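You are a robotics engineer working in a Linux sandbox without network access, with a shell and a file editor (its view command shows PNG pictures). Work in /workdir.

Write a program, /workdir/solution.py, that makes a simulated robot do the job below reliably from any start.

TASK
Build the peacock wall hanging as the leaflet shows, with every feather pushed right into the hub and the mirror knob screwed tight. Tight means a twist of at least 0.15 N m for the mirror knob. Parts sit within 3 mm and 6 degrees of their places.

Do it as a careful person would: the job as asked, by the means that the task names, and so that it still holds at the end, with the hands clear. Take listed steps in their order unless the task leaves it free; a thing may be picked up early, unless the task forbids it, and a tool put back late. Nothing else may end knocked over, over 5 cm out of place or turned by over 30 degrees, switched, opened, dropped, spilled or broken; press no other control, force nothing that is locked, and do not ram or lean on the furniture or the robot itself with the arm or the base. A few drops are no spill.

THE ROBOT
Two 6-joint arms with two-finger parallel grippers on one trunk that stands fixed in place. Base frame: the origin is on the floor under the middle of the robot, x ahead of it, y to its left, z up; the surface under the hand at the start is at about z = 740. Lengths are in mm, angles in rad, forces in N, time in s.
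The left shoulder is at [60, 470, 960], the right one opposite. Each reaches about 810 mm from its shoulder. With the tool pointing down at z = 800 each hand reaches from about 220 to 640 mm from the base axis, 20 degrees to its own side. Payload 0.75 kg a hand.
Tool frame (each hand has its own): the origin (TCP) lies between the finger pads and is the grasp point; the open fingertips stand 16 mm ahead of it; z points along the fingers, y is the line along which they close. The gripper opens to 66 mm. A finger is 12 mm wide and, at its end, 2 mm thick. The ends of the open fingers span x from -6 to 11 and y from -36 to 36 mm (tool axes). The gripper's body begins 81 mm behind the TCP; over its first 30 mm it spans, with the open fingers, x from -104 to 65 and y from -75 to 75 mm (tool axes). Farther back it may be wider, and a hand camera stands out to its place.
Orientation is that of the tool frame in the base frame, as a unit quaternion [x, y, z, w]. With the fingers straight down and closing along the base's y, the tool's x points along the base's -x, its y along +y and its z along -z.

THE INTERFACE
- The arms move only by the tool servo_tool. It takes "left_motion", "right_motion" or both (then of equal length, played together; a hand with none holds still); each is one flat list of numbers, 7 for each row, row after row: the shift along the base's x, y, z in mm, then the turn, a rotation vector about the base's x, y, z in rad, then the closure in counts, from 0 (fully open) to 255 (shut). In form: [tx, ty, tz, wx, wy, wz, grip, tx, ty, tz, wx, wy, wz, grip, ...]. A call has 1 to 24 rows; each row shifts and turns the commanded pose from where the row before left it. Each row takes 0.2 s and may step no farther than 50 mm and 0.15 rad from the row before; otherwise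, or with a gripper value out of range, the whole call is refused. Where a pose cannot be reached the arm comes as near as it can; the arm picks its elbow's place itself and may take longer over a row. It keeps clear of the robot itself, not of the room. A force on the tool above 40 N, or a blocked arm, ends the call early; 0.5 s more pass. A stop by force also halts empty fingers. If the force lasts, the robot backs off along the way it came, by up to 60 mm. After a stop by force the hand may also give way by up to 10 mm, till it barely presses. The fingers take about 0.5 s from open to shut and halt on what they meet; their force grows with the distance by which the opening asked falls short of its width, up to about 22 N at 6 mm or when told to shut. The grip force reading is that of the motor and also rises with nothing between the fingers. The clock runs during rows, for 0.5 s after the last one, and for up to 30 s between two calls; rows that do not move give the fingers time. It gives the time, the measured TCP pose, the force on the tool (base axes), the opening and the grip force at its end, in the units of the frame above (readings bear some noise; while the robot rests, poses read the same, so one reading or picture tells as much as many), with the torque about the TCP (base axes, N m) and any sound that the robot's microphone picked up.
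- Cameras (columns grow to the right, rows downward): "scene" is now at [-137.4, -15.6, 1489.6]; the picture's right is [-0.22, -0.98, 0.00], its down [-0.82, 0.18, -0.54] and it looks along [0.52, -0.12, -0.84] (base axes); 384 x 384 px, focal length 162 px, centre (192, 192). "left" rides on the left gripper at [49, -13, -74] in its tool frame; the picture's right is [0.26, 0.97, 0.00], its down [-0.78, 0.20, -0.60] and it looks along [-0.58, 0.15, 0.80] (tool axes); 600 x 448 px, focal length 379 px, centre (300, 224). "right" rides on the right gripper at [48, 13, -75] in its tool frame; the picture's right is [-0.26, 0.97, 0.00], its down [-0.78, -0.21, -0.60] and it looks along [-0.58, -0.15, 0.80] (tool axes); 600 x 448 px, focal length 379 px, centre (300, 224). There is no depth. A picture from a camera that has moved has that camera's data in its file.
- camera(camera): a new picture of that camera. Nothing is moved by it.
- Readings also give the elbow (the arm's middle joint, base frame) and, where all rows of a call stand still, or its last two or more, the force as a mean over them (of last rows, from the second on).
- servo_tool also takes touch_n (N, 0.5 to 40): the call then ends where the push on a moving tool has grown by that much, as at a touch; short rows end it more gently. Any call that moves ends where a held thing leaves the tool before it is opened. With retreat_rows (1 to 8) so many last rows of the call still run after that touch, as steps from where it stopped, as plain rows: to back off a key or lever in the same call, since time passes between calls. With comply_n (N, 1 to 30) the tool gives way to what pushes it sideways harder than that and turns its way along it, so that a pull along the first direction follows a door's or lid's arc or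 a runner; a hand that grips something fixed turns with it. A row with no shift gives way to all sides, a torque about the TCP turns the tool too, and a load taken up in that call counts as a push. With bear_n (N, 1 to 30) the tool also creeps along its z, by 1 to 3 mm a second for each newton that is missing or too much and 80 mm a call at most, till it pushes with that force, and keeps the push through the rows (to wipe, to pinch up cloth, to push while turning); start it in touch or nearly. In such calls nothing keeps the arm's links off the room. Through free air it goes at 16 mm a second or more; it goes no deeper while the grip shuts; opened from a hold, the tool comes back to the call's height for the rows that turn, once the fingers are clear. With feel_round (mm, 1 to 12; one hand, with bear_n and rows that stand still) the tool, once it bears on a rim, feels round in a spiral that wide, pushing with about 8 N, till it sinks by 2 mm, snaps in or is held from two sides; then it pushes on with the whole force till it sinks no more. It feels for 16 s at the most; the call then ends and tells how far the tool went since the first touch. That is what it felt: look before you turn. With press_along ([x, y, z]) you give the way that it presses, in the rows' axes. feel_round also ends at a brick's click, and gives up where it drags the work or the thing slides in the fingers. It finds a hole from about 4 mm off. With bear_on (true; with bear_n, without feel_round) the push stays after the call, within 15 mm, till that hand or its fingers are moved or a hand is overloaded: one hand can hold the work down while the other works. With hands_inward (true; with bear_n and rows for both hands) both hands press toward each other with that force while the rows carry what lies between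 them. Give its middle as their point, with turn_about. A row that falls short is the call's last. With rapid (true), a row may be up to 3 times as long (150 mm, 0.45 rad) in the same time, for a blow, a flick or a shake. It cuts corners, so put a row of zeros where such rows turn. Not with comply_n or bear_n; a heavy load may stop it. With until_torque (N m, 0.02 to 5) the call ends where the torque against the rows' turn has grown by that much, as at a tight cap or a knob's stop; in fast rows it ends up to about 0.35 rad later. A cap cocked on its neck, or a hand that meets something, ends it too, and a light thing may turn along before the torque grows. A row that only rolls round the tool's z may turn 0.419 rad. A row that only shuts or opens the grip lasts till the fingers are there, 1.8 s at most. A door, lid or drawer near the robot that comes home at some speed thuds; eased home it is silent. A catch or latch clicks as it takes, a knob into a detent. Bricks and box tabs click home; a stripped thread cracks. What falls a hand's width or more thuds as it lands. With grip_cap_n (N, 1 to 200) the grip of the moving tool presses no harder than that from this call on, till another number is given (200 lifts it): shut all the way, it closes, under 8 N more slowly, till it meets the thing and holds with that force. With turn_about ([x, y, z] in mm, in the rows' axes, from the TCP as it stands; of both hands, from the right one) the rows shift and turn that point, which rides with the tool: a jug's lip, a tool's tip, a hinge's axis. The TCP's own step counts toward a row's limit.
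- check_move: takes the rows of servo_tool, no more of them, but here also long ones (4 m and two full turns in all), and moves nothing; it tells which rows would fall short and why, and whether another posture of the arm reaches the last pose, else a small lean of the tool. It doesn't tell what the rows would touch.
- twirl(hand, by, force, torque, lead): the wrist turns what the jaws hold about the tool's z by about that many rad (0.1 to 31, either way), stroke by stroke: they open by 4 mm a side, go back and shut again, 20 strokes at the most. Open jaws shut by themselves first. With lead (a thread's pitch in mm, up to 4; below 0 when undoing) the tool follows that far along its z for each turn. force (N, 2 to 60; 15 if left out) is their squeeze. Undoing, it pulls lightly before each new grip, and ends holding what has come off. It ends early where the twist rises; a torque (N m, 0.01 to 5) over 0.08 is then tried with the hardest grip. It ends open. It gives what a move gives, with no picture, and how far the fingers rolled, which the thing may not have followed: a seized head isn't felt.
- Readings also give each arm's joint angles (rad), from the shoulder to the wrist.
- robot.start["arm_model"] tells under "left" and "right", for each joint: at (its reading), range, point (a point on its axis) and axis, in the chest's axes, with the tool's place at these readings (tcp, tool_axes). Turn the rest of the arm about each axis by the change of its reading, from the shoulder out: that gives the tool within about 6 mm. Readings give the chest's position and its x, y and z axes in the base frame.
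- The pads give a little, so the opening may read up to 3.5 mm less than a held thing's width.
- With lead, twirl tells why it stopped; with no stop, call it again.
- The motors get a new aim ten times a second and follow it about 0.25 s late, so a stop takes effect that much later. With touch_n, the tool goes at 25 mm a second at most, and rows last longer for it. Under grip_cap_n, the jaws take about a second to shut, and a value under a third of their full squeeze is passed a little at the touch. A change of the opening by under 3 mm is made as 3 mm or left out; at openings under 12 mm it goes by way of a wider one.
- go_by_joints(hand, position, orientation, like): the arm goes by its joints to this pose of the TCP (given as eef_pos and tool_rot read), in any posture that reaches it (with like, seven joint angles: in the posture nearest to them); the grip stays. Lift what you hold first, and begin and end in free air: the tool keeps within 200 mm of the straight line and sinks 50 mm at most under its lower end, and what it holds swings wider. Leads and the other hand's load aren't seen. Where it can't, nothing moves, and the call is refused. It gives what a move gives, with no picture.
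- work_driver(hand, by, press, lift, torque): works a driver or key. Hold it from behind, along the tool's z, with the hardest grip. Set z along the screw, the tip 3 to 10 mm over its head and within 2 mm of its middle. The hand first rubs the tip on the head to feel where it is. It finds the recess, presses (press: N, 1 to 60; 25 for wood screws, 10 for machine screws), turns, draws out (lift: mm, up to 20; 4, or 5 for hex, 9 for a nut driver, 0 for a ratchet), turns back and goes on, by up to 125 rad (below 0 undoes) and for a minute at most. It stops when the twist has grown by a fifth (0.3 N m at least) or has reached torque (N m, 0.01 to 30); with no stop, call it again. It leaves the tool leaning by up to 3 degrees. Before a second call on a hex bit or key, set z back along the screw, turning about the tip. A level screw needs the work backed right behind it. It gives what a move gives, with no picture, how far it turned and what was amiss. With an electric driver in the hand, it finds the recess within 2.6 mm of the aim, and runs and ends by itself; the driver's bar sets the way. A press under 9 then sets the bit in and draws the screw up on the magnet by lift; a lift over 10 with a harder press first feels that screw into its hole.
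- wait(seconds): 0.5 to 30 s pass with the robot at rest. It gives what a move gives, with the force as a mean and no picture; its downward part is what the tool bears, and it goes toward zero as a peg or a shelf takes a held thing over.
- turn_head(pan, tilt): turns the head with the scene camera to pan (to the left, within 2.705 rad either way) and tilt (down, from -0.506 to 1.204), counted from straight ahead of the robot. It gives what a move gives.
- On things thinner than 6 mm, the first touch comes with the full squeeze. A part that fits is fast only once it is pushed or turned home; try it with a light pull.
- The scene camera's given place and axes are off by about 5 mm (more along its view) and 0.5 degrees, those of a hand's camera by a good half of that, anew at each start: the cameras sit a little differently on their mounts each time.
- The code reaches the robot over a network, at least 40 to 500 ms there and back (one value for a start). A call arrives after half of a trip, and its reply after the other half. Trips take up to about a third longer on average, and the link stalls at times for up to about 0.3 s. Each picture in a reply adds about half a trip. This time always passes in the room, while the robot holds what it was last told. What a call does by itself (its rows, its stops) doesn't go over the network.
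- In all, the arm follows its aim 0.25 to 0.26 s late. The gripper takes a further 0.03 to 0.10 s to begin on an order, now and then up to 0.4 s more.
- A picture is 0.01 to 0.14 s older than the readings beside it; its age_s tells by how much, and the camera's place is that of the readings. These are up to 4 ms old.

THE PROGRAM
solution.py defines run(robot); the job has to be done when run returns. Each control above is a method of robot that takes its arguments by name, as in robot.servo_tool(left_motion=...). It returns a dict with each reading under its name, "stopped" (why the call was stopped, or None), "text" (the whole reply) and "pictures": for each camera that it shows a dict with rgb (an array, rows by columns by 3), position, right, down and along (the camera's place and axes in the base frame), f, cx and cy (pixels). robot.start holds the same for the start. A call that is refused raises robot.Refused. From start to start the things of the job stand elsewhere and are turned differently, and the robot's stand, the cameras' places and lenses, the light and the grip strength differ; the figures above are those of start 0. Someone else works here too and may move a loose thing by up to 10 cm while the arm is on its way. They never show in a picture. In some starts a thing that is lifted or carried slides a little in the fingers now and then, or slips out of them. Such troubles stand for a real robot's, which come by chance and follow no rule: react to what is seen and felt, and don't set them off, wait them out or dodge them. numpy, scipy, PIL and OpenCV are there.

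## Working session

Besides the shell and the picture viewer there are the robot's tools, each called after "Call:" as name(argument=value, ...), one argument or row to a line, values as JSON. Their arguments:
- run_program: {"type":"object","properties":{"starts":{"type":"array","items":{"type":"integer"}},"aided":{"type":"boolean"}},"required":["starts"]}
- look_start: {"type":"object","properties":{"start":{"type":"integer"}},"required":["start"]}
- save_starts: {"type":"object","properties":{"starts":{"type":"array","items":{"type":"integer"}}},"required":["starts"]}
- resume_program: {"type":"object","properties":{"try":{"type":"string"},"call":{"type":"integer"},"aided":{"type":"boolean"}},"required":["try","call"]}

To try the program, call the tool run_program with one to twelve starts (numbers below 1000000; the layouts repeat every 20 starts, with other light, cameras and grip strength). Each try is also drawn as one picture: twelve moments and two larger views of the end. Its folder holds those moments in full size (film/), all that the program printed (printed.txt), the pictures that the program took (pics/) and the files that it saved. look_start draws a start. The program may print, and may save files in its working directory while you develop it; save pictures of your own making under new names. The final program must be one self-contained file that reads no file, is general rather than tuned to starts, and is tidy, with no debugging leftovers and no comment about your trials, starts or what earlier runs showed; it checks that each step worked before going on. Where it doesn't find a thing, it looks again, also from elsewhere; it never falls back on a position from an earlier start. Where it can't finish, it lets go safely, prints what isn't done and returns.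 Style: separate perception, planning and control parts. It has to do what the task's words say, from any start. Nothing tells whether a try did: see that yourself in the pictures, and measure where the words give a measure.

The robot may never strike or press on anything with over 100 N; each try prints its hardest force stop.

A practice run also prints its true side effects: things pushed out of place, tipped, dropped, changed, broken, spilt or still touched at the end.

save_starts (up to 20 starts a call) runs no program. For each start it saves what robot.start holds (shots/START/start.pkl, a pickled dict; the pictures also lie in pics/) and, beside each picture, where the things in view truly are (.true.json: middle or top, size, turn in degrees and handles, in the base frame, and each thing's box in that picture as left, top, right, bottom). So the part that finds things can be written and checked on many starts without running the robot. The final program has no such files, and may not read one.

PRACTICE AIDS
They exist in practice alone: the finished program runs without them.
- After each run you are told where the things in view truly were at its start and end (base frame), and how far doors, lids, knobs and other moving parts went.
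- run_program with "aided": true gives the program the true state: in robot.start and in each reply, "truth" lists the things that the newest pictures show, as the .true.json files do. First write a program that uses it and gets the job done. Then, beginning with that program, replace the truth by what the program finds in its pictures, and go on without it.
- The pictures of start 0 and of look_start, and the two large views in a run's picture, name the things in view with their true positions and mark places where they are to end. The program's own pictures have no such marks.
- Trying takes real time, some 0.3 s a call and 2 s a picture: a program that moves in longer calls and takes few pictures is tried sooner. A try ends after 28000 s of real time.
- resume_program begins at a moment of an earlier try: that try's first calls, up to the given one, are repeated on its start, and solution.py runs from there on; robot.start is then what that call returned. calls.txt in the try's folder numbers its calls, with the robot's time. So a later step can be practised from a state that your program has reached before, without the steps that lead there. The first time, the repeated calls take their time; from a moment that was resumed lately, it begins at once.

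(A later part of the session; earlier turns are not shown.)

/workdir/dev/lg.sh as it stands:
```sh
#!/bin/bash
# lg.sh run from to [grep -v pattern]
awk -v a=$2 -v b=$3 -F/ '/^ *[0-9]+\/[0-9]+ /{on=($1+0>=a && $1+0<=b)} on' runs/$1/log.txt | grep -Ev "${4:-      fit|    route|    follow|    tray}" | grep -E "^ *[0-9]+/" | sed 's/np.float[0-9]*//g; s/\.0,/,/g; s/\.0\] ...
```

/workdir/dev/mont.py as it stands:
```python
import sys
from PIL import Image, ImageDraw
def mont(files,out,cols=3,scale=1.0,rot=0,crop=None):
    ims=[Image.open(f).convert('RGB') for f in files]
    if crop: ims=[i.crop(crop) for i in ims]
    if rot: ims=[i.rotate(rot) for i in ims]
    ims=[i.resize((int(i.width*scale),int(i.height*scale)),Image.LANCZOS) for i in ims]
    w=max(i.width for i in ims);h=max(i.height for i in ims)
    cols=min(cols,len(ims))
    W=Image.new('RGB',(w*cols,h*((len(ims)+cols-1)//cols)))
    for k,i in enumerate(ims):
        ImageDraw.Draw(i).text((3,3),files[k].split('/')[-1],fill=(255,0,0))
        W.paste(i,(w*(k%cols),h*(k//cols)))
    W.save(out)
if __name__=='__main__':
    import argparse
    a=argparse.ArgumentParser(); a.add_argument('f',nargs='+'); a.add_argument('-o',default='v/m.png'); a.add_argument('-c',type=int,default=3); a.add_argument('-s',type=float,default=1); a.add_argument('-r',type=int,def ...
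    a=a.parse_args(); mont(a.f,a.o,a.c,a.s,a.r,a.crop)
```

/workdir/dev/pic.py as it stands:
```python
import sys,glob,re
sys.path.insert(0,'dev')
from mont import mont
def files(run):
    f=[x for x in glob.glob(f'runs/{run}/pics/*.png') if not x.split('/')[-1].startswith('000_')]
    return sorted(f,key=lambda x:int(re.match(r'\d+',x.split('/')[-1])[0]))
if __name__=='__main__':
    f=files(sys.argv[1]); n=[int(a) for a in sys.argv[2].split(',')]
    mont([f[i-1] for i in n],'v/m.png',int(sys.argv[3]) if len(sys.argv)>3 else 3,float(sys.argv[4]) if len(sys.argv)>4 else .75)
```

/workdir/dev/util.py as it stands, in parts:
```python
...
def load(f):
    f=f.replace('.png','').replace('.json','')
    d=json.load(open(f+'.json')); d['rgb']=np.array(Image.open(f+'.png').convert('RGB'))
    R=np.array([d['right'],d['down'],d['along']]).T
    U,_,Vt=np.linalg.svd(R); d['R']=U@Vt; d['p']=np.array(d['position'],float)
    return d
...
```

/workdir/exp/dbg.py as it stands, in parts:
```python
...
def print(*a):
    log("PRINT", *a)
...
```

```bash
cd /workdir && dev/lg.sh 073_start9906 280 700 '      fit|    tray|follow|check|route|resurvey|review|carry|in hand|sight|observe|down|grip|board cost' 190
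```

```text
 282/091 MOVE left longF [545.7 517.0 746.0 | -0.0 -0.0 -98.3] w30 lean(0 -0) cost 0.0 seat 8 
 298/096 PRINT Setback: the seat is out of reach with this grasp
 306/098 release [504.6 75.1 751.6 | 0.4 0.1 120.3] [1.2 0.7 1.5 | 0.1 0.3 0.3]
 309/098 MOVE left longF [504.6 75.1 750.0 | 0.0 0.0 120.3] w30 lean(10 -0) cost 1.1 seat 7 
 334/106 MOVE left longF [429.0 534.2 744.9 | -0.0 -0.0 -97.9] w30 lean(0 -0) cost 0.0 seat 8 
 337/107 RETRY approach
 337/107 MOVE left longF [480.7 456.1 745.1 | -0.0 -0.0 -129.2] w30 lean(0 -0) cost 0.0 seat 8 
 362/115 MOVE left longF [671.3 391.0 740.3 | 0.0 0.0 45.2] w7 lean(10 -12) cost 7.9 [333.5 -60.0 740.0 | 0.0 0.0 0] 
 364/116 RETRY approach
 364/116 MOVE left longF [691.5 371.1 740.1 | 0.0 0.0 63.2] w7 lean(0 -24) cost 9.5 [333.5 -60.0 740.0 | 0.0 0.0 0] 
 379/120 release [336.9 -64.1 742.7 | -23.4 -3.5 1] [0.8 0.3 1.0 | 0.1 -0.3 0.1]
 382/120 MOVE right longF [336.9 -64.1 740.0 | 0.0 0.0 1] w30 lean(0 -0) cost 0.0 seat 6 
 412/130 MOVE left board [366.2 125.8 752.0 | -0.0 -0.0 -165.8] w6 lean(0 -0) cost 0.0 [426.2 125.8 752.0 | -0.0 -0.0 -165.8] 
 425/133 dragged [419.9 116.8 751.9 | -0.0 -0.0 -163.6]
 425/133 MOVE right left wing [518.5 -148.3 745.3 | 0.0 0.0 -63.5] w44 lean(-11 2) cost 8.8 [345.3 -29.5 740.0 | 0.0 0.0 30] 
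 440/137 release [344.9 -27.3 742.4 | 0.5 -0.2 30.3] [-0.3 2.0 1.6 | 0.5 -0.1 0.3]
 443/137 MOVE left left wing [344.9 -27.3 740.0 | 0.0 0.0 30.3] w40 lean(-0 0) cost 0.0 seat 10 
 462/143 feel 1.3 [-0.2 2.6 10.5 | -0.2 -0.1 0.1]
 463/143 feel 1.6 [-0.6 2.6 10.5 | 0.1 0.4 -0.1]
 464/143 feel 2.0 [-1.2 3.9 10.3 | -0.0 0.1 -0.1]
 465/143 feel 2.3 [-0.4 2.8 10.4 | 0.6 0.4 -0]
 466/143 feel 2.7 [-1.7 5.0 10.8 | -0.2 -0.1 -0.1]
 467/143 feel 3.0 [-0.8 2.8 10.6 | 0.5 0.2 -0]
 468/143 feel 3.4 [-3.2 5.5 10.5 | -0.2 0.4 -0.2]
 469/143 feel 3.7 [-1.0 0.8 10.5 | 0.7 0.5 0.1]
 470/143 feel 4.1 [-1.4 1.0 2.2 | -0.9 -0.5 -0.2]
 478/146 MOVE right right wing [552.1 -242.1 743.8 | 0.0 0.0 80] w40 lean(0 0) cost 4.4 [345.3 -90.5 740.0 | 0.0 0.0 150] 
 493/150 release [345.1 -90.1 741.5 | 0.2 0.0 150] [-0.1 0.4 1.1 | 0.0 0.1 -0]
 496/150 MOVE left right wing [345.1 -90.1 740.0 | 0.0 0.0 150] w40 lean(-6 8) cost 0.4 seat 9 
 524/159 MOVE right body [557.8 -295.9 744.5 | -0.0 -0.0 -92.1] w40 lean(0 -0) cost 4.8 [372.0 -58.9 740.0 | -0.0 -0.0 -90] 
 533/161 STOP stopped in row 4 (right hand): the held thing left the tool; the commanded pose is now the measured one
 533/161 PRINT Setback: stopped in row 4 (right hand): the held thing left the tool; the commanded pose is now the measured one
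 546/165 EXAMINED body area 2160 tilt 1 [554.6 -292.4 744.9 | 0.7 -0.1 -92.3] 1.0 745.0
 546/165 MOVE right body [554.6 -292.4 745.0 | -0.0 -0.0 -92.3] w40 lean(0 -0) cost 4.8 [372.0 -58.9 740.0 | -0.0 -0.0 -90] 
 561/169 release [371.3 -58.9 742.9 | -0.1 0.0 -90.1] [-0.7 0.1 2.4 | -0.1 0.1 -0.1]
 564/169 MOVE left body [371.3 -58.9 740.0 | -0.0 -0.0 -90.1] w40 lean(0 10) cost 0.7 seat 11 
 588/177 feel 0.6 [0.0 0.3 6.6 | -0.1 0.1 0.4]
 589/177 feel 0.8 [-0.2 0.6 6.9 | 0.2 -0.1 0.6]
 590/177 feel 1.0 [0.1 0.7 7.0 | 0.1 -0.3 -1]
 591/177 feel 1.2 [0.0 0.6 6.9 | 0.1 0.4 -0.8]
 592/177 feel 1.3 [-0.4 0.6 6.8 | -0.3 -0.1 1.1]
 593/177 feel 1.5 [0.6 -0.0 6.7 | 0.1 -0.0 0.8]
 594/177 feel 1.7 [0.1 0.4 3.1 | -0.3 -0.4 -1.2]
 606/182 MOVE right knob [466.8 -291.9 742.9 | -0.0 -0.0 -164.3] w27 lean(0 -0) cost 4.0 [326.5 -30.0 740.0 | 0.0 0.0 0] 
 621/186 release [323.8 -31.1 742.7 | -0.4 0.6 0.1] [-1.6 -0.7 2.1 | -0.0 0.2 0]
 624/186 MOVE left knob [323.8 -31.1 740.0 | 0.0 0.0 0.1] w27 lean(0 -0) cost 0.0 seat 12 
 628/187 RETRY approach
 628/187 MOVE left knob [323.8 -31.2 739.1 | -0.0 -0.0 -164.2] w27 lean(0 -0) cost 0.0 seat 12 
 633/189 PRINT Setback: the knob is not where it was
 644/193 EXAMINED knob area 268 tilt 1 [324.9 -33.6 742.7 | 1.4 -0.5 95.3] 1.0 742.0
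 644/193 MOVE left knob [324.9 -33.6 740.0 | 0.0 0.0 95.3] w27 lean(0 -0) cost 0.0 seat 12 
 647/194 RETRY approach
 647/194 MOVE left knob [324.1 -33.0 740.1 | -0.0 -0.0 -164.4] w27 lean(0 -0) cost 0.0 seat 12 
 662/199 STOP stopped in row 5 (left hand): the force on the tool passed its limit at 40 N (the readings are from after the stop); the commanded pose is now the measured one
 662/199 PRINT Setback: stopped in row 5 (left hand): the force on the tool passed its limit at 40 N (the readings are from after the stop); the commanded pose is now the measured one
 669/201 RETRY refit shortF
 669/201 RETRY refit shortF
 669/201 RETRY refit shortF
 669/201 RETRY refit longF
 669/201 RETRY refit longF
 669/201 RETRY refit longF
 669/201 RETRY refit longF
 669/201 MOVE right shortF [420.3 81.4 751.9 | -0.0 -0.0 -93.3] w24 lean(-10 -0) cost 0.7 seat 1 
 677/203 PRINT Setback: the fingers did not get round the shortF
 681/204 RETRY refit shortF
 681/204 MOVE left shortF [458.3 104.5 751.9 | 0.0 0.0 -15.8] w24 lean(-0 -0) cost 2.8 seat 3 
 697/209 MOVE right shortF [420.4 81.5 752.1 | -0.0 -0.0 -93.3] w24 lean(-10 -0) cost 1.0 seat 1 
```

```bash
cd /workdir && ls && ls src && cat build.sh && dev/lg.sh 073_start9906 282 306 | head -80
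```

```text
build.sh
dev
exp
pics
resume.sh
runs
shots
solution.py
src
start0
v
10_geometry.py
20_models.py
30_perception.py
40_planning.py
50_control.py
60_job.py
#!/bin/bash
cd /workdir
if [ "$1" = final ]; then cat src/*.py | grep -v '# DBG$' > solution.py; else cat src/*.py exp/am.py $1 exp/dbg.py > solution.py; fi
python3 -m py_compile solution.py && rm -rf __pycache__
 282/091 check longF 133 140 180
 282/091 review 5 longF [-0.6 -0.3 -0.0 | 0.0 0.0 0.6] error 0.3
 282/091 MOVE left longF [545.7 517.0 746.0 | -0.0 -0.0 -98.3] w30 lean(0 -0) cost 0.0 seat 8 
 284/092 observe [('longF', [537, 465, 756], -98), ('longF', [421, 482, 755], -98)]
 288/093 down [0.2 0.0 0.4 | 0.1 -0.0 0] 48
 289/093 grip 28.3 30.4 [0.6 0.3 0.4 | 0.1 -0.1 -0]
 291/094 in hand 135 138 [-0.1 0.2 -0.1 | 0.3 0.2 -0.2] 28.3
 291/094 carry [778, 778, 778, 778, 778, 778, 778, 785, 785, 786, 786, 786, 786, 785, 785, 785, 785, 785, 785, 785, 785, 788, 799, 799, 808, 808, 808, 808, 808, 808, 808,
 295/095 in hand 126 143 [8.8 24.0 18.5 | -1.7 11.0 -15.3] 28.3
 295/095 sight [83.5 13.8 9.3 | -1.6 -11.0 17.1] board moved [-39.9 -38.9 0.3 | 0.0 0.0 -1.7]
 295/095 carry [803, 803, 803, 803, 803, 803, 803, 803, 803, 803, 803, 803, 803, 803, 803, 803, 803, 803, 803, 814, 810, 811, 813, 813, 814, 814, 814, 814, 814, 814, 814,
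 298/096 in hand 119 143 [-0.1 0.0 0.5 | -0.3 0.2 0.1] 28.3
 298/096 sight [31.3 -1.2 28.8 | -1.9 -2.1 0.1] board moved [0.3 -0.6 0.1 | 0.0 0.0 -0.1]
 298/096 PRINT Setback: the seat is out of reach with this grasp
 300/097 in hand 132 143 [-0.0 0.1 -0.1 | -0.1 -0.0 0] 28.3
 300/097 carry [806, 806, 806, 807, 808, 809, 811, 812, 813, 815, 815, 815, 815, 815, 815, 815, 815, 815, 815, 815, 815, 816, 818, 821, 829, 834, 834, 833, 833, 832, 825,
 304/098 in hand 136 143 [0.1 -0.1 0.2 | 0.0 0.2 0.1] 28.3
 306/098 release [504.6 75.1 751.6 | 0.4 0.1 120.3] [1.2 0.7 1.5 | 0.1 0.3 0.3]
```

```bash
cd /workdir && python3 dev/pic.py 073_start9906 92,93,94,95 2 1.0; sed -n 280,300p runs/073_start9906/calls.txt | cut -c1-400; grep -n "^ 291/094 carry" runs/073_start9906/log.txt | cut -c1-900
```

```text
280 534.7 s servo_tool
281 536.3 s servo_tool
282 536.4 s camera
283 539.7 s servo_tool
284 539.9 s camera
285 542.3 s servo_tool
286 542.4 s camera
287 544.3 s servo_tool
288 546.4 s servo_tool
289 548.6 s servo_tool
290 550.1 s servo_tool
291 550.2 s camera
292 555.9 s servo_tool
293 561.3 s servo_tool
294 566.7 s servo_tool
295 566.9 s camera
296 572.9 s servo_tool
297 578.3 s servo_tool
298 578.4 s camera
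299 580.2 s servo_tool
300 580.3 s camera
```

View /workdir/v/m.png

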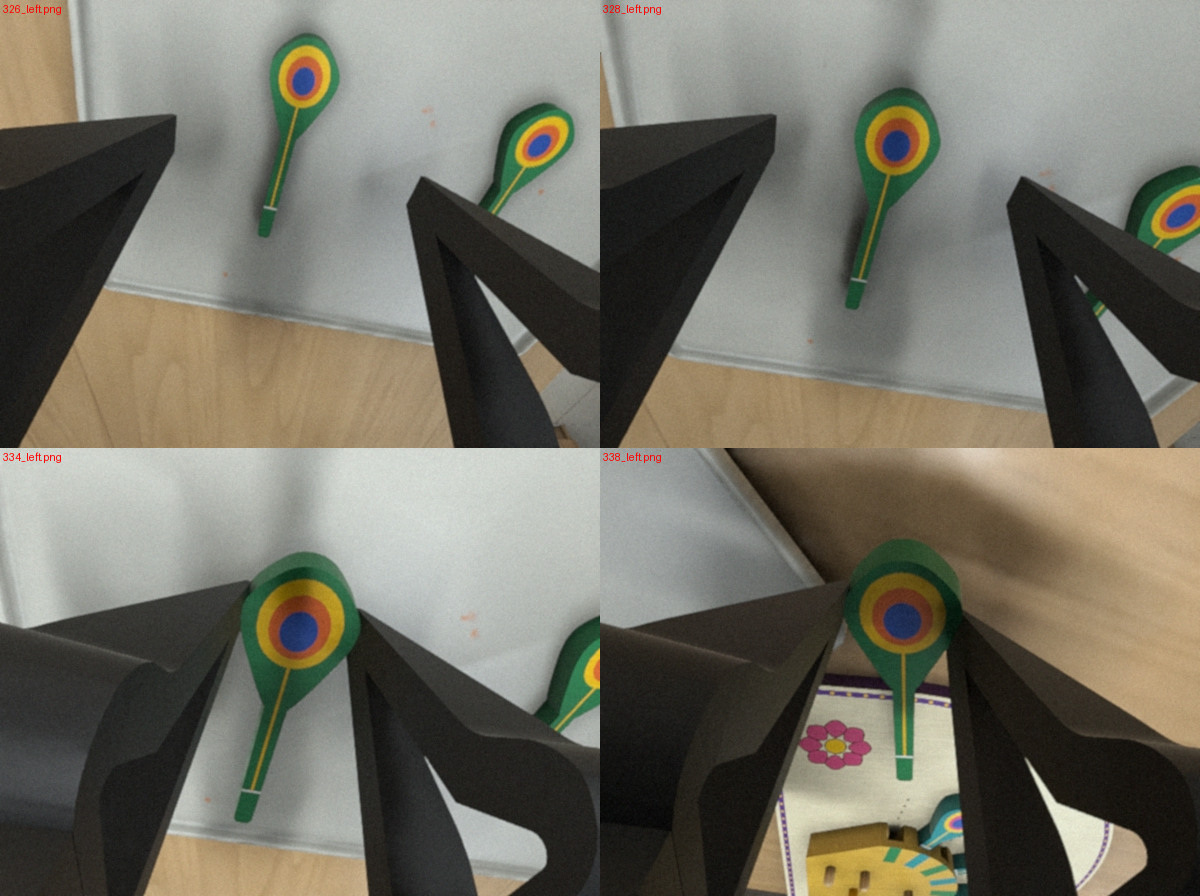

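```bash
cd /workdir && cat src/40_planning.py
```

```text
# ======================================================================================
# Planning
# ======================================================================================

TRAVEL_Z = 828.0
CARRY_ROOM = 14.0
LOOK_HEIGHT = 85.0
RELAY_COST = 4.0
DRAG_COST = 2.0
DRAG_LEG = 60.0
MAX_OVERHANG = 80.0
LEAST_FOOTING = 55.0
NUDGE = 30.0
STROKE = 2.7
ROUTES = ((0, np.inf), (TRAVEL_Z, 500), (870, np.inf), (870, 460), (900, 380))


class Grasp:
    """A way to hold a thing: frame is the tool's pose in the thing's frame.

    A final grasp leaves the hand camera a good view of the part's way into its seat.
    """
    way, aligns = UP, False

    def __init__(self, spot, width, yaw, cost=0.0, final=True, turn=0, pitch=0, roll=0, height=2.3):
        self.width, self.final = width, final and abs(pitch) <= 20 and not roll
        self.cost = cost + abs(turn) / 20 + (pitch / 15) ** 2 + abs(roll) / 6
        height += 3 * np.cos(pitch * DEG) + 4.85 * abs(np.sin(pitch * DEG)) + (width / 2 + 4) * abs(np.sin(roll * DEG))
        hand = pose(rotation=rot_y(pitch * DEG) @ rot_x(np.pi + roll * DEG)) @ pose(3 * UP - FINGERTIP)
        self.frame = self.release = flat(*spot, height, (yaw + turn) * DEG) @ hand
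        self.squared = flat(*spot, height, yaw * DEG) @ hand


def lined_up(frame, point, across):
    """The tool's pose on a part that has swung about a point until the fingers lie flat on its sides."""
    line = frame[:3, 1] * np.sign(frame[:3, 1] @ across)
    return turning_about(point, swing(line, across)) @ frame


class StemGrasp(Grasp):
    """A way to hold a feather by its stem, which lines up with the fingers as they shut."""
    aligns = True

    def __init__(self, x, yaw, turn, pitch, roll):
        super().__init__((x, 0), STEM_WIDTH, yaw, 1.5, False, turn, pitch, roll)
        point, (_, y, z) = np.array([x, 0, PART_THICKNESS / 2]), self.frame[:3, 1]
        self.squared = lined_up(self.frame, point, np.eye(3)[1])
        self.release = turning_about(point, rot_x(np.arcsin(z * np.sign(y)))) @ self.squared


class Pinch:
    """A way to hold a tumbled part, coming from way, and to let go of it so that it ends face up.

    The part lines up with the fingers as they shut. release is the tool's pose in the frame of the part at rest.
    """
    final, aligns = False, True
    UPS = np.array([rot_y(pitch * DEG) @ rot_x(roll * DEG) @ -UP
                    for pitch, roll in product(range(-84, 85, 4), range(-54, 55, 6))])

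    def __init__(self, part, tool, site, width, way):
        self.width, self.frame, self.way = width, inverse(part.place) @ tool, way @ part.place[:3, :3]
        self.squared = lined_up(self.frame, *site)
        self.release, self.cost = self.best_release(part.shape)
        self.cost += norm((self.frame - self.squared)[:3, 1]) * 4

    def best_release(self, shape):
        """Weighs how far the part is past its balance against how far it has to drop for the hand to keep clear."""
        ups = np.r_[[UP], self.UPS @ self.squared[:3, :3].T]
        hand = hand_points(round(self.width) + 10)
        lowest = (ups @ apply(self.squared, hand).T - np.where(hand[:, 2] < -60, 12, 2)).min(1)
        heights = ups @ shape.corners.T
        pivots, drops = shape.corners[heights.argmin(1)], np.maximum(heights.min(1) - lowest, 0)
        tilts = np.arccos(np.clip(ups[:, 2], -1, 1))
        spans = ((shape.centre - pivots) * ups)[:, :2].sum(1) / np.maximum(np.sin(tilts), 0.01)
        beyond = np.pi / 2 - tilts - np.arctan2(shape.centre[2], np.maximum(spans, 10))
        leans = np.arccos(np.clip(-ups @ self.squared[:3, 2], -1, 1))
        costs = np.maximum(25 * DEG - beyond, 0) / (8 * DEG) + tilts + drops / 8 + leans ** 2
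        best = costs.argmin()
        tilted = turning_about(pivots[best] * (1, 1, 0), swing(ups[best], UP))
        height = drops[best] + 1 - apply(tilted, shape.corners)[:, 2].min()
        return raised(tilted, height) @ self.squared, costs[best]


PITCHES = (0, -10, 10, -20, 20, -30, 30)
STEEP_PITCHES = (*PITCHES, -42, 42)
STEM_ROLLS = (0, -12, 12, -24, 24)


def feather_grasps(head, head_width, stem):
    grasps = [Grasp((head, 0), head_width, yaw, final=not yaw, turn=turn, pitch=pitch, roll=roll)
              for yaw, turn, pitch, roll in product((0, 180), (0, -10, 10), PITCHES, (0, -6, 6))]
    return grasps + [StemGrasp(*way) for way in product(stem, (0, 180), [0], STEEP_PITCHES, STEM_ROLLS)]


def slab_grasps(spots):
    """Each spot is a point, the direction across which it is gripped, the width there and a cost."""
    return [Grasp(spot, width, across + flip, cost, pitch=pitch, roll=roll)
            for (spot, across, width, cost), flip, pitch, roll in product(spots, (90, -90), PITCHES, (0, -5, 5))]


def wing_grasps(side):
    return slab_grasps([((26 * side, -15), 37 * side, 40, 0), ((27.5 * side, -15), 55 * side, 42, 0.3),
                        ((28 * side, -14), 72 * side, 44, 0.6)])


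GRASPS = {name: sorted(grasps, key=lambda grasp: grasp.cost) for name, grasps in {
    "short feather": feather_grasps(52, 24, [20]),
    "long feather": feather_grasps(90.5, 30.4, [52, 25]),
    "right wing": wing_grasps(1),
    "left wing": wing_grasps(-1),
    "body": slab_grasps([((0, -13), 0, 40, 0), ((1.2, 25), 0, 16, 1.0)]),
    "knob": [Grasp(heading(yaw * DEG)[:2] * 0.3, 27, yaw, pitch=pitch, height=4)
             for yaw, pitch in product(range(0, 360, 30), PITCHES)],
    "board": [Grasp(pin, width, yaw, cost, pitch=pitch, height=height)
              for (pin, width, height, cost), yaw, pitch in product(
                  [(DOWEL, 6, 18, 0), (STUD, 6, 27, 0.5), (STUD, 6, 36.5, 2), (STUD, 27, 39, 0)],
                  range(0, 360, 10), PITCHES)]}.items()}


@cache
def far_grasps(shape):
    """Grasps of a feather's stem with the hand leaning far over."""
    stem = {"short feather": (10, 22), "long feather": (10, 25, 40, 55)}.get(shape.name, ())
    ways = product(stem, (0, 180), (0, -15, 15, -30, 30), STEEP_PITCHES, STEM_ROLLS)
    return [grasp for grasp in (StemGrasp(*way) for way in ways) if grasp.frame[2, 2] > -0.9
            and all(apply(frame, hand_points(0))[:, 2].min() > 1 for frame in (grasp.frame, grasp.squared))]


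@cache
def pinch_sites(shape):
    """Where a part can be pinched: the point, the direction across it, and its width there."""
    sites = [(shape.centre + heading(yaw) * 0.3, heading(yaw), 2 * KNOB_RADIUS)
             for yaw in np.arange(0, np.pi, 10 * DEG) if shape.round]
    for grasp in GRASPS[shape.name]:
        if grasp.frame[2, 2] < -0.9999 and np.allclose(grasp.frame, grasp.squared) and not shape.round:
            site = np.r_[apply(grasp.frame, FINGERTIP)[:2], shape.centre[2]], grasp.frame[:3, 1], grasp.width
            if all(norm(site[0] - other[0]) > 0.5 for other in sites):
                sites.append(site)
    return sites + [(point, UP, shape.middle[2]) for point, _, _ in sites[:1 if shape.round else None]]


def pushes(shape, yaw):
    """Shut fingers behind a part that is to slide in a direction: on its ground, or on a tray's rim."""
    line = pinch_sites(shape)[0][0] - np.outer(np.arange(0, 120, 0.5), heading(yaw * DEG))
    gaps = shape.solids[0][0].distance(line)
    levels = ((0, 7.5), (TRAY_HEIGHT - TRAY_FLOOR, 4.8))
    for (height, gap), flip, pitch in product(levels, (90, -90), STEEP_PITCHES):
        yield Grasp(line[np.argmax(gaps > gap), :2], 0, yaw + flip, height / 7, pitch=pitch, height=height)


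def board_holds():
    """Shut fingers on bare spots of the board, leaning clear of a hand that turns the knob."""
    holds, leans = [], ((-30, 0), (-40, 0), (0, 35), (0, -35), (0, 45), (0, -45))
    for spot, yaw, (pitch, roll) in product(BARE_SPOTS, range(0, 360, 15), leans):
        hold = Grasp(spot, 0, yaw, pitch=pitch, roll=roll, height=-abs(roll) / 20)
        points = apply(hold.frame, hand_points(0))
        apart = (np.linalg.norm(points[:, :2] - STUD, axis=1) - np.where(points[:, 2] > 126, 142, 80)).min()
        hold.cost = (abs(pitch) + abs(roll) - min(apart, 50)) / 30
        if apart > 12:
            holds.append(hold)
    return sorted(holds, key=lambda hold: hold.cost)


HOLDS = board_holds()


class Move:
    """Taking a thing with an arm, to set it into a seat or to bring it to a place; shut fingers nudge it there."""

    def __init__(self, cost, arm, thing, grasp, opening, seat=None, place=None):
        self.cost, self.arm, self.thing, self.grasp, self.opening = cost, arm, thing, grasp, opening
        self.seat, self.place, self.nudges = seat, place, not grasp.width

    @property
    def tool(self):
        return self.thing.place @ self.grasp.frame


def cheapest(options):
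    return min(options, key=lambda option: option.cost, default=None)


def without_repeats(path):
    """The stops of a path that differ from the ones before them."""
    return [b for a, b in zip(path, path[1:]) if np.abs(b - a).max() > 0.002]


def clearance(points, solids, above=1.5):
    """The least level distance of points from the solids that they do not pass over."""
    least = Prism.BORDER
    for prism, frame in solids:
        low = points[points[:, 2] < frame[2, 3] + prism.top + above]
        if len(low):
            least = min(least, prism.distance(apply(inverse(frame), low)).min())
    return least


def headroom(points, solids, beside=20.0):
    """How high points are over the table, and over the solids within a level distance of them."""
    least = points[:, 2].min() - TABLE_Z
    for prism, frame in solids:
        near = points[prism.distance(apply(inverse(frame), points)) < beside]
        least = min(least, near[:, 2].min(initial=np.inf) - frame[2, 3] - prism.top)
    return least


def way_out(board_shape, place, room):
    """How far a feather on the board has to be drawn back for its stem to have room from the hub and the body."""
    cover = [(prism, at) for prism, at in board_shape.solids if at[2, 3] + prism.top > PART_THICKNESS + 2]
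    return next((by for by in range(70) if clearance(apply(place, np.array([[by, 0, 0]])), cover) >= room), 0)


@cache
def stand_off(board_shape, seat):
    """The distance from home at which a part is lined up with its seat."""
    return way_out(board_shape, seat.place, 11.5) if seat.slides else seat.gates[0] + 12


class Planner:
    """Chooses grasps, the board's place, spots to put parts down, viewpoints and routes."""

    def __init__(self, bench, arms):
        self.bench, self.arms = bench, arms
        self.failures, self.misses = Counter(), []

    def effort(self, arm, tool, margin=0.06):
        """0 for a pose that an arm takes with ease, more near its limits, and infinite where it cannot go."""
        joints = arm.linkage.solve(tool)
        if joints is None:
            return np.inf
        joints = joints - arm.offsets
        slack = arm.linkage.slack(joints)
        if (slack <= margin / 2 or joints[2] < 0.33 + 2 * margin or joints[4] < 0.3
                or abs(joints[3]) > 1.5 or self.meets_leaflet(tool, 15 + 200 * margin)
                or tool[0, 3] < 2 * STAND_FRONT and self.meets_stand(arm.linkage.forward(joints), 10 + 100 * margin)
                or abs(tool[1, 3]) > 400 and self.sticks_out(arm, tool, 5 + 200 * margin)):
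            return np.inf
        return max(0.0, 0.7 - joints[2]) * 2 + max(0.0, 2.5 - slack / 0.04) ** 3

    @staticmethod
    def meets_stand(tool, room):
        x, _, z = apply(tool, hand_points(48)).T
        return np.any((x < STAND_FRONT + room) & (z < STAND_TOP + 8))

    @staticmethod
    def sticks_out(arm, tool, room):
        """Beyond the width of the robot's stand there may be a wall."""
        wrist = tool[1, 3] - tool[1, 2] * arm.linkage.hand
        return max(np.abs(apply(tool, hand_points(48))[:, 1]).max(), abs(wrist) + 50) > STAND_HALF_WIDTH - room

    def meets_leaflet(self, tool, room):
        if self.bench.leaflet is None:
            return False
        x, y, z = apply(inverse(self.bench.leaflet.place) @ tool, hand_points(48)).T
        return np.any((x > z * LEAFLET_LEAN - room) & (np.abs(y) < LEAFLET_HALF_WIDTH + room) & (z < LEAFLET_HEIGHT))

    def meets_rim(self, tool, opening, width, room):
        """Fingers that shut on a tray's rim would carry the tray off."""
        rims = [tray.solids(tray.place)[1] for tray in self.bench.trays]
        return clearance(apply(tool, closing_points(opening, round(width))), rims) < room

    def drawn_in(self, arm, tool, radius=np.inf):
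        """The pose, moved toward the shoulder until it is within reach and within a radius, or None."""
        bearing, distance = arm.linkage.polar(tool[:3, 3] - tool[:3, 2] * arm.linkage.hand)
        for by in np.arange(max(0.0, distance - radius), 400, 5):
            nearer = shifted(tool, -heading(bearing) * by)
            if self.effort(arm, nearer, 0.0) < np.inf:
                return nearer
        return None

    def misses_near(self, tool):
        """How often the fingers have been at about this spot in vain."""
        return sum(norm(apply(tool, FINGERTIP) - spot) < 8 for spot in self.misses)

    def nearest_arms(self, point):
        return sorted(self.arms, key=lambda arm: arm.linkage.polar(point)[1])

    def obstacles(self, place, without=()):
        """The solids that rise above the ground on which something lies at a place."""
        level = max(place[2, 3], self.bench.ground(place[:3, 3]) - 2)
        return [(prism, frame) for prism, frame in self.bench.solids(without) if frame[2, 3] + prism.top > level + 3]

    @staticmethod
    def best_opening(tool, width, solids, others):
        """The opening that leaves the fingers the most room, and that room. They must shut on none of the others."""
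        openings = [min(66, width + more) for more in (18, 12, 8, 5)]
        rooms = []
        for opening in openings:
            rooms.append(min(clearance(apply(tool, hand_points(opening)), solids),
                             clearance(apply(tool, closing_points(opening, width)), others)))
            if rooms[-1] > 5:
                break
        return openings[np.argmax(rooms)], max(rooms)

    def picks(self, thing, grasps, margin=0.06):
        """The ways in which a thing can be taken as it lies."""
        place, moves = thing.place, []
        solids, others = self.obstacles(place), self.obstacles(place, [thing])
        for grasp, arm in product(grasps, self.arms):
            tool = place @ grasp.frame
            cost = grasp.cost + self.effort(arm, tool, margin) + self.failures[thing, arm, grasp]
            if cost < np.inf and self.effort(arm, raised(tool, 40), margin / 2) < np.inf:
                opening, room = self.best_opening(tool, round(grasp.width), solids, others)
                if room > 0.8 and not self.meets_rim(tool, opening, grasp.width, 1.5 + 5 * self.misses_near(tool)):
                    moves.append(Move(cost + (max(0.0, 5 - room) / 2) ** 2, arm, thing, grasp, opening))
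        return moves

    def any_picks(self, part):
        """The ways to take a part; where there is no easy one, those that go to the arm's limits."""
< truncated lines 310-397 >
... roll, side in product(pinch_sites(part.shape), (0, 10, -10, 22, -22), (1, -1)):
            x, y, z = part.place[:3, :3] @ across * side
            slope = np.arcsin(np.clip(z, -1, 1)) + roll * DEG
            if abs(slope) > 40 * DEG or part.shape.round and roll:
                continue
            line = heading(np.arctan2(y, x)) * np.cos(slope) + UP * np.sin(slope)
            way = unit(UP - line * line[2])
            for pitch in (0, 15, -15, 30, -30, 40, -40, 46, -46):
                axes = rot(line * pitch * DEG) @ np.c_[np.cross(way, line), line, -way]
                for depth in (3.5, 1.5, -0.5):
                    tool = pose(apply(part.place, point) - way * depth, axes) @ pose(-FINGERTIP)
                    opening, room = self.room_to_pinch(tool, round(width), solids, skin)
                    if room > -1.5 and not self.meets_rim(tool, opening, width, 4):
                        pinch = Pinch(part, tool, (point, across), width, way)
                        pinch.cost += (pitch / 40) ** 2 + (3.5 - depth) / 4 + (max(0.0, 6 - room) / 2.5) ** 2
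                        pinch.cost += norm(point - part.shape.centre) / 60 + (width < 10)
                        yield pinch, opening
                        break

    @staticmethod
    def room_to_pinch(tool, width, solids, skin):
        """The opening that leaves the fingers the most room beside a tumbled part and other things, and that room."""
        x, y, z = apply(inverse(tool), skin).T
        between = (z < FINGERTIP[2] + 1) & (np.abs(x - FINGERTIP[0]) < 7 + 0.3 * (FINGERTIP[2] - z))
        half, rooms = np.abs(y[between]).max(initial=width / 2), {}
        for opening in (min(66, width + more) for more in (18, 12, 7)):
            points = apply(tool, hand_points(opening))
            if (points[:, 2] - np.where(hand_points(opening)[:, 2] < -60, 5, 1.5)).min() > TABLE_Z and z.min() > -65:
                rooms[opening] = min(opening / 2 - half, clearance(points, solids),
                                     clearance(apply(tool, closing_points(opening, width)), solids, 0) + 1)
        return max(rooms.items(), key=lambda item: item[1], default=(0, -np.inf))

    def righting_move(self, part):
        """The best way to bring a tumbled part face up to a free place, or None."""
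        bench, picks = self.bench, []
        for (pinch, opening), arm in product(self.pinches(part), self.arms):
            tool = part.place @ pinch.frame
            cost = pinch.cost + self.effort(arm, tool) + self.effort(arm, raised(tool, 40), 0.03)
            cost += self.misses_near(tool)
            if cost < np.inf:
                picks.append(Move(cost, arm, part, pinch, opening))
        places = (place for place in self.free_places(part, part.middle, 70)
                  if not bench.board.covers(apply(place, part.shape.middle)))
        places = list(islice(places, 600))
        log("  righting", len(picks), len(places), sorted(round(pick.cost, 1) for pick in picks)[:3])  # DBG
        for move in sorted(picks, key=lambda pick: pick.cost)[:40]:
            for place in places:
                tool = place @ move.grasp.release
                if (self.room_to_let_go(move.arm, part, move.grasp, place) and self.effort(move.arm, tool) < 0.3
                        and clearance(apply(tool, hand_points(66)), self.obstacles(place, [part]), 6) > 18):
                    move.place = place
                    return move
        return None

    def nudge_move(self, part):
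        """The best way to slide a part that cannot be taken into the open and toward an arm, or None."""
        bench, solids, moves = self.bench, self.obstacles(part.place, [part]), []
        rim = apply(part.place, part.shape.rim)
        for yaw in range(0, 360, 15):
            shift = part.place[:3, :3] @ heading(yaw * DEG) * NUDGE
            rooms = [clearance(rim + shift * share, solids) for share in (0, 0.25, 0.5, 0.75, 1)]
            if (min(rooms) < min(rooms[0] - 1, 3) or shift[0] < 0 and rim[:, 0].min() + shift[0] < bench.front + 10
                    or bench.ground(part.middle + shift) != bench.ground(part.middle)):
                continue
            for push, arm in product(pushes(part.shape, yaw), self.arms):
                tools = [shifted(part.place @ push.frame, by) for by in (0, shift, 40 * UP)]
                cost = push.cost + self.misses_near(tools[0]) + sum(self.effort(arm, tool) for tool in tools)
                cost += abs(arm.linkage.polar(part.middle + shift)[1] - 400) / 30 - rooms[-1] / 3
                if cost < np.inf and all(clearance(apply(tool, hand_points(0)), solids, -1) > 2 for tool in tools):
                    moves.append(Move(cost, arm, part, push, 0, place=shifted(part.place, shift)))
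        return cheapest(moves)

    def next_move(self, parts, seats):
        """Pairs parts with seats and returns the first move; a part that lies on the board goes first."""
        bench = self.bench
        for part in parts:
            if (seat := bench.seat_of(part)) in seats:
                return self.refit_move(part, seat)
        table = [self.direct_moves(part, seats) for part in parts]
        costs = np.array([[min(move.cost if move else np.inf, 2 * RELAY_COST) + 100 * (part.shape is not seat.shape)
                           for move, seat in zip(moves, seats)] for moves, part in zip(table, parts)])
        pairs = sorted(zip(*linear_sum_assignment(costs)),
                       key=lambda pair: (not bench.board.covers(parts[pair[0]].middle), costs[pair]))
        for row, column in pairs:
            moves = [table[row][column]]
            if costs[row, column] > RELAY_COST + 1:
                moves.append(self.relay_move(parts[row], [seats[column]]))
            if any(moves):
                return cheapest(filter(None, moves))
        blocked = (part for part in parts if not self.any_picks(part))
        return next(filter(None, map(self.nudge_move, blocked)), None)

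    def board_cost(self, board, seats):
        """How hard it is to fill the seats with the board at a place."""
        total = 6 * RELAY_COST * (KNOB_SEAT in seats and self.knob_plan(board) is None)
        for seat in seats:
            supply = [part.middle for part in self.bench.parts(seat.shape)] or [board[:3, 3]]
            supplier, best = self.nearest_arms(np.mean(supply, 0))[0], 6 * RELAY_COST
            for grasp, arm in product(GRASPS[seat.shape.name], self.arms):
                cost = grasp.cost + RELAY_COST * (arm is not supplier)
                if cost < best:
                    best = min(best, cost + self.mounting_cost(arm, grasp, seat, board))
            total += best
        return total

    def overhang(self):
        """How much too far the board juts out over the table's edge, by its rim or by its centre of mass."""
        board = self.bench.board
        rim, centre = apply(board.place, board.shape.rim), apply(board.place, BOARD_CENTRE)
        return self.bench.front - min(rim[:, 0].min() + MAX_OVERHANG, centre[0] - LEAST_FOOTING)

    def would_help(self, shift, parts, seats):
        """Whether there would be a move for one of the parts with the board shifted."""
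        bench = copy(self.bench)
        moved = {thing: Thing(Belief(), thing.shape).put(shifted(thing.place, shift), (1, 1, 1, 0.01))
                 for thing in bench.board_and_riders()}
        bench.board, bench.loose = moved[bench.board], [moved.get(part, part) for part in bench.loose]
        return Planner(bench, self.arms).next_move([moved.get(part, part) for part in parts], seats) is not None

    def board_move(self, seats, parts=()):
        """The next leg on which to draw the board toward a better place, or None if it may stay.

        With parts, only a place will do at which there is a move for one of them.
        """
        bench, board = self.bench, self.bench.board
        others = [*bench.trays, *bench.fixtures, *(part for part in bench.loose if not board.covers(part.middle))]
        solids = [solid for thing in others for solid in thing.solids(thing.place)]
        rim = apply(raised(board.place, -BOARD_THICKNESS), board.shape.rim)
        room, overhang = clearance(rim, solids), self.overhang()

        def is_free(shift):
            return (shift[0] >= min(overhang, 0) and clearance(rim + shift, solids) > 12
                    and all(clearance(rim + shift * share, solids) > min(room - 1, 8) for share in (0.25, 0.5, 0.75)))

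        def cost_of(shift):
            return (self.board_cost(shifted(board.place, shift), seats) + norm(shift) / 200
                    + max(0.0, overhang - shift[0] + 40) / 10 + max(0.0, overhang - shift[0]) / 4)

        limit, tried = np.inf if parts else cost_of(np.zeros(3)) - DRAG_COST, []
        shifts = [np.array(shift) for shift in product(np.arange(-280, 121, 20), np.arange(-240, 241, 20), [0.0])]
        costs = [(cost_of(shift), shift) for shift in shifts if limit > 0 and norm(shift) > 15 and is_free(shift)]
        log("  board cost", limit + DRAG_COST, sorted(((round(c, 1), s[:2].tolist()) for c, s in costs))[:2])  # DBG
        for cost, shift in sorted(costs, key=lambda option: option[0]):
            if cost < limit and all(norm(shift - other) > 25 for other in tried):
                tried.append(shift)
                move = self.drag_move(shift / np.ceil(norm(shift) / DRAG_LEG))
                if move and (not parts or self.would_help(shift, parts, seats)):
                    return move
        return None

    def drag_move(self, shift):
        """A pin or the knob is drawn along the line on which the fingers close, or it would slide out of them."""
        board = self.bench.board
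        grasps = [grasp for grasp in GRASPS["board"] if (grasp.width > KNOB_RADIUS) == (KNOB_SEAT in self.bench.filled)
                  and abs(board.place[:3, :3] @ grasp.frame[:3, 1] @ shift) > 0.99 * norm(shift)]
        moves = self.picks(board, grasps)
        for move in moves:
            move.cost += self.effort(move.arm, shifted(move.tool, shift))
            move.place = shifted(board.place, shift)
        return cheapest(move for move in moves if move.cost < np.inf)

    @staticmethod
    def over_knob(arm, board, height, roll=STROKE):
        """An arm's pose for turning the knob at a height over its seat."""
        grip = apply(board @ KNOB_SEAT.before(height), GRASPS["knob"][0].frame[2, 3] * UP)
        return downward(grip, arm.linkage.polar(grip)[0] + roll)

    def knob_plan(self, board):
        """The arm that turns the knob and the pose in which the other one holds the board down, or None."""
        for turner, holder in (self.arms, self.arms[::-1]):
            tools = [self.over_knob(turner, board, height, roll)
                     for height, roll in product((0, 20), np.linspace(-STROKE, STROKE, 7))]
            if all(self.effort(turner, tool) < np.inf for tool in tools):
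                for tool in (board @ hold.frame for hold in HOLDS):
                    wrist = tool[:3, 3] - tool[:3, 2] * holder.linkage.hand
                    if ((wrist[1] - tools[0][1, 3]) * np.sign(holder.linkage.shoulder[1]) > 120
                            and tool[0, 3] > self.bench.front - 5 and self.effort(holder, tool) < 0.5
                            and self.effort(holder, raised(tool, 70), 0.03) < np.inf):
                        return turner, tool
        return None

    @staticmethod
    def parking(arm):
        return downward(arm.linkage.shoulder + (220, 0, 0), 0)

    def viewpoint(self, arm, point, height, turn=0.0, slantwise=False):
        """A pose from which the hand camera sees a point on the table, or None."""
        bearing, solids = arm.linkage.polar(point)[0], self.bench.solids()
        options = list(product((0.45, 0.8, 1.2), (0, 0.4, -0.4, 0.9, -0.9, 1.5, -1.5, 2.2, -2.2)))
        for ahead, more in sorted(options, key=lambda option: slantwise * (abs(option[1]) - 1.5 * option[0])):
            yaw = bearing + turn + more
            tool = downward(np.r_[point[:2], TABLE_Z + height] - heading(yaw) * ahead * height, yaw)
            if (self.effort(arm, tool) < 0.3 and arm.linkage.polar(tool[:3, 3])[1] > 220
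                    and clearance(apply(tool, hand_points(66)), solids, 20) > 22):
                return tool
        return None

    @staticmethod
    def sampled(arm, path):
        """The tool's poses in short steps along a path of joint angles."""
        legs = [np.linspace(a, b, 3 + int(np.abs((b - a) * (25, 25, 25, 8, 8, 6)).max()))[1:]
                for a, b in zip([arm.joints, *path], path)]
        return [arm.linkage.forward(joints + arm.offsets) for leg in legs for joints in leg]

    def route(self, arm, goal, points, ladder=ROUTES):
        """Joint angles that lead to a pose, by way of a lifted or drawn-in arm if the tool's points need that."""
        solids, best = self.bench.solids(), (-np.inf, None)
        for height, radius in ladder:
            start, end = (raised(end, max(0.0, height - end[2, 3])) for end in (arm.tool, goal))
            stops = [self.drawn_in(arm, *stop) for stop in ([start], [start, radius], [end, radius], [end])]
            if any(stop is None for stop in stops):
                continue
            path = [arm.joints, *map(arm.joints_for, (*stops, goal))]
            for joints, end in zip(path[1:], (path[0], path[0], path[-1], path[-1])):
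                if abs(joints[5] - end[5]) > np.pi:
                    joints[5] = end[5]
            path = without_repeats(path)
            swept = [apply(tool, points) for tool in self.sampled(arm, path)]
            room = clearance(np.vstack(swept), solids, 6) if swept else np.inf
            if room > best[0]:
                best = room, path
            if room > 15:
                break
        log("    route", height, radius, "%.0f" % best[0])  # DBG
        return best[1]

    def carrying_route(self, arm, goal, points):
        """A route that ends over a pose and stays as low as is safe, so that what slips does not fall far."""
        path = self.route(arm, goal, points, ROUTES[1:])
        if not path:
            return path
        solids, tools = self.bench.solids(), self.sampled(arm, path)
        swept = np.array([apply(tool, points) for tool in tools])
        heights = np.array([tool[2, 3] for tool in tools])
        needed = heights + CARRY_ROOM - [headroom(cloud, solids) for cloud in swept]
        way = np.cumsum(np.linalg.norm(np.diff(swept[..., :2], axis=0, prepend=swept[:1, :, :2]), axis=2).max(1))
        needed = (needed - 0.4 * np.abs(way[:, None] - way)).max(1)
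        tools = [self.drawn_in(arm, raised(tool, by)) for tool, by in zip(tools, np.minimum(needed - heights, 0))]
        log("    carry", [round(tool[2, 3]) for tool in tools if tool is not None])  # DBG
        return without_repeats([arm.joints, *(arm.joints_for(tool) for tool in tools if tool is not None)])
```

```bash
cd /workdir && grep -a "291/094 carry" runs/073_start9906/log.txt | cut -c1-900; ls runs/073_start9906 | head -30; python3 - <<'E'
import pickle
T=pickle.load(open('/workdir/runs/073_start9906/truth.pkl','rb'))
print(type(T), len(T))
try:
    for n in (91,92,93,94,95,96):
        t,s=T[n]
        print(n)
        for x in t: print('   ',{k:v for k,v in x.items() if k in('name','middle','top','turn_deg','turn')})
except Exception as e: print(e); print(str(T)[:1500])
E
```

```text
calls.txt
film
film.png
found.pkl
log.txt
pics
printed.txt
solution.py
state_117.bin
state_122.bin
state_160.bin
state_185.bin
state_205.bin
state_234.bin
state_258.bin
state_282.bin
state_309.bin
state_334.bin
state_337.bin
state_362.bin
state_364.bin
state_382.bin
state_40.bin
state_412.bin
state_425.bin
state_443.bin
state_478.bin
state_496.bin
state_524.bin
state_53.bin
<class 'tuple'> 2
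tuple index out of range
({1: [{'name': 'peacock board', 'centre': [502.0, 119.0, 766.0], 'size': [296.0, 206.0, 53.0], 'yaw': -164.0, 'tilt': 0, 'foot_top_z': [740.0, 793.0]}, {'name': 'long feather', 'centre': [364.0, 491.0, 750.0], 'size': [106.0, 30.0, 10.0], 'yaw': -98.0, 'tilt': 0, 'foot_top_z': [745.0, 755.0]}, {'name': 'short feather', 'centre': [403.0, -134.0, 750.0], 'size': [64.0, 24.0, 10.0], 'yaw': -2.0, 'tilt': 0, 'foot_top_z': [745.0, 755.0]}, {'name': 'long feather', 'centre': [422.0, 483.0, 750.0], 'size': [106.0, 30.0, 10.0], 'yaw': -98.0, 'tilt': 0, 'foot_top_z': [745.0, 755.0]}, {'name': 'short feather', 'centre': [401.0, -190.0, 750.0], 'size': [64.0, 24.0, 10.0], 'yaw': -2.0, 'tilt': 0, 'foot_top_z': [745.0, 755.0]}, {'name': 'long feather', 'centre': [479.0, 475.0, 750.0], 'size': [106.0, 30.0, 10.0], 'yaw': -98.0, 'tilt': 0, 'foot_top_z': [745.0, 755.0]}, {'name': 'short feather', 'centre': [398.0, -246.0, 750.0], 'size': [64.0, 24.0, 10.0], 'yaw': -2.0, 'tilt': 0, 'foot_top_z': [745.0, 755.0]}, {'name': 'long feather', 'centre': [537.0, 467.0, 750.0], 'size': [106.0, 30.0, 10.0], 'yaw': -98.0, 'tilt': 0, 'foot_top_z': [745.0, 755.0]}, {'name': 'short feather', 'centre': [396.0, -302.0, 750.0], 'size': [64.0, 24.0, 10.0], 'yaw': -2.0, 'tilt': 0, 'foot_top_z': [745.0, 755.0]}, {'name': 'long feather', 'centre': [707.0, 431.0, 745.0], 'size': [106.0, 30.0, 10.0], 'yaw': 45.0, 'tilt': 0, 'foot_top_z': [740.0, 750.0]}, {'name': 'peacock wing', 'centre': [490.0, -127.0, 750.0], 'si
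```

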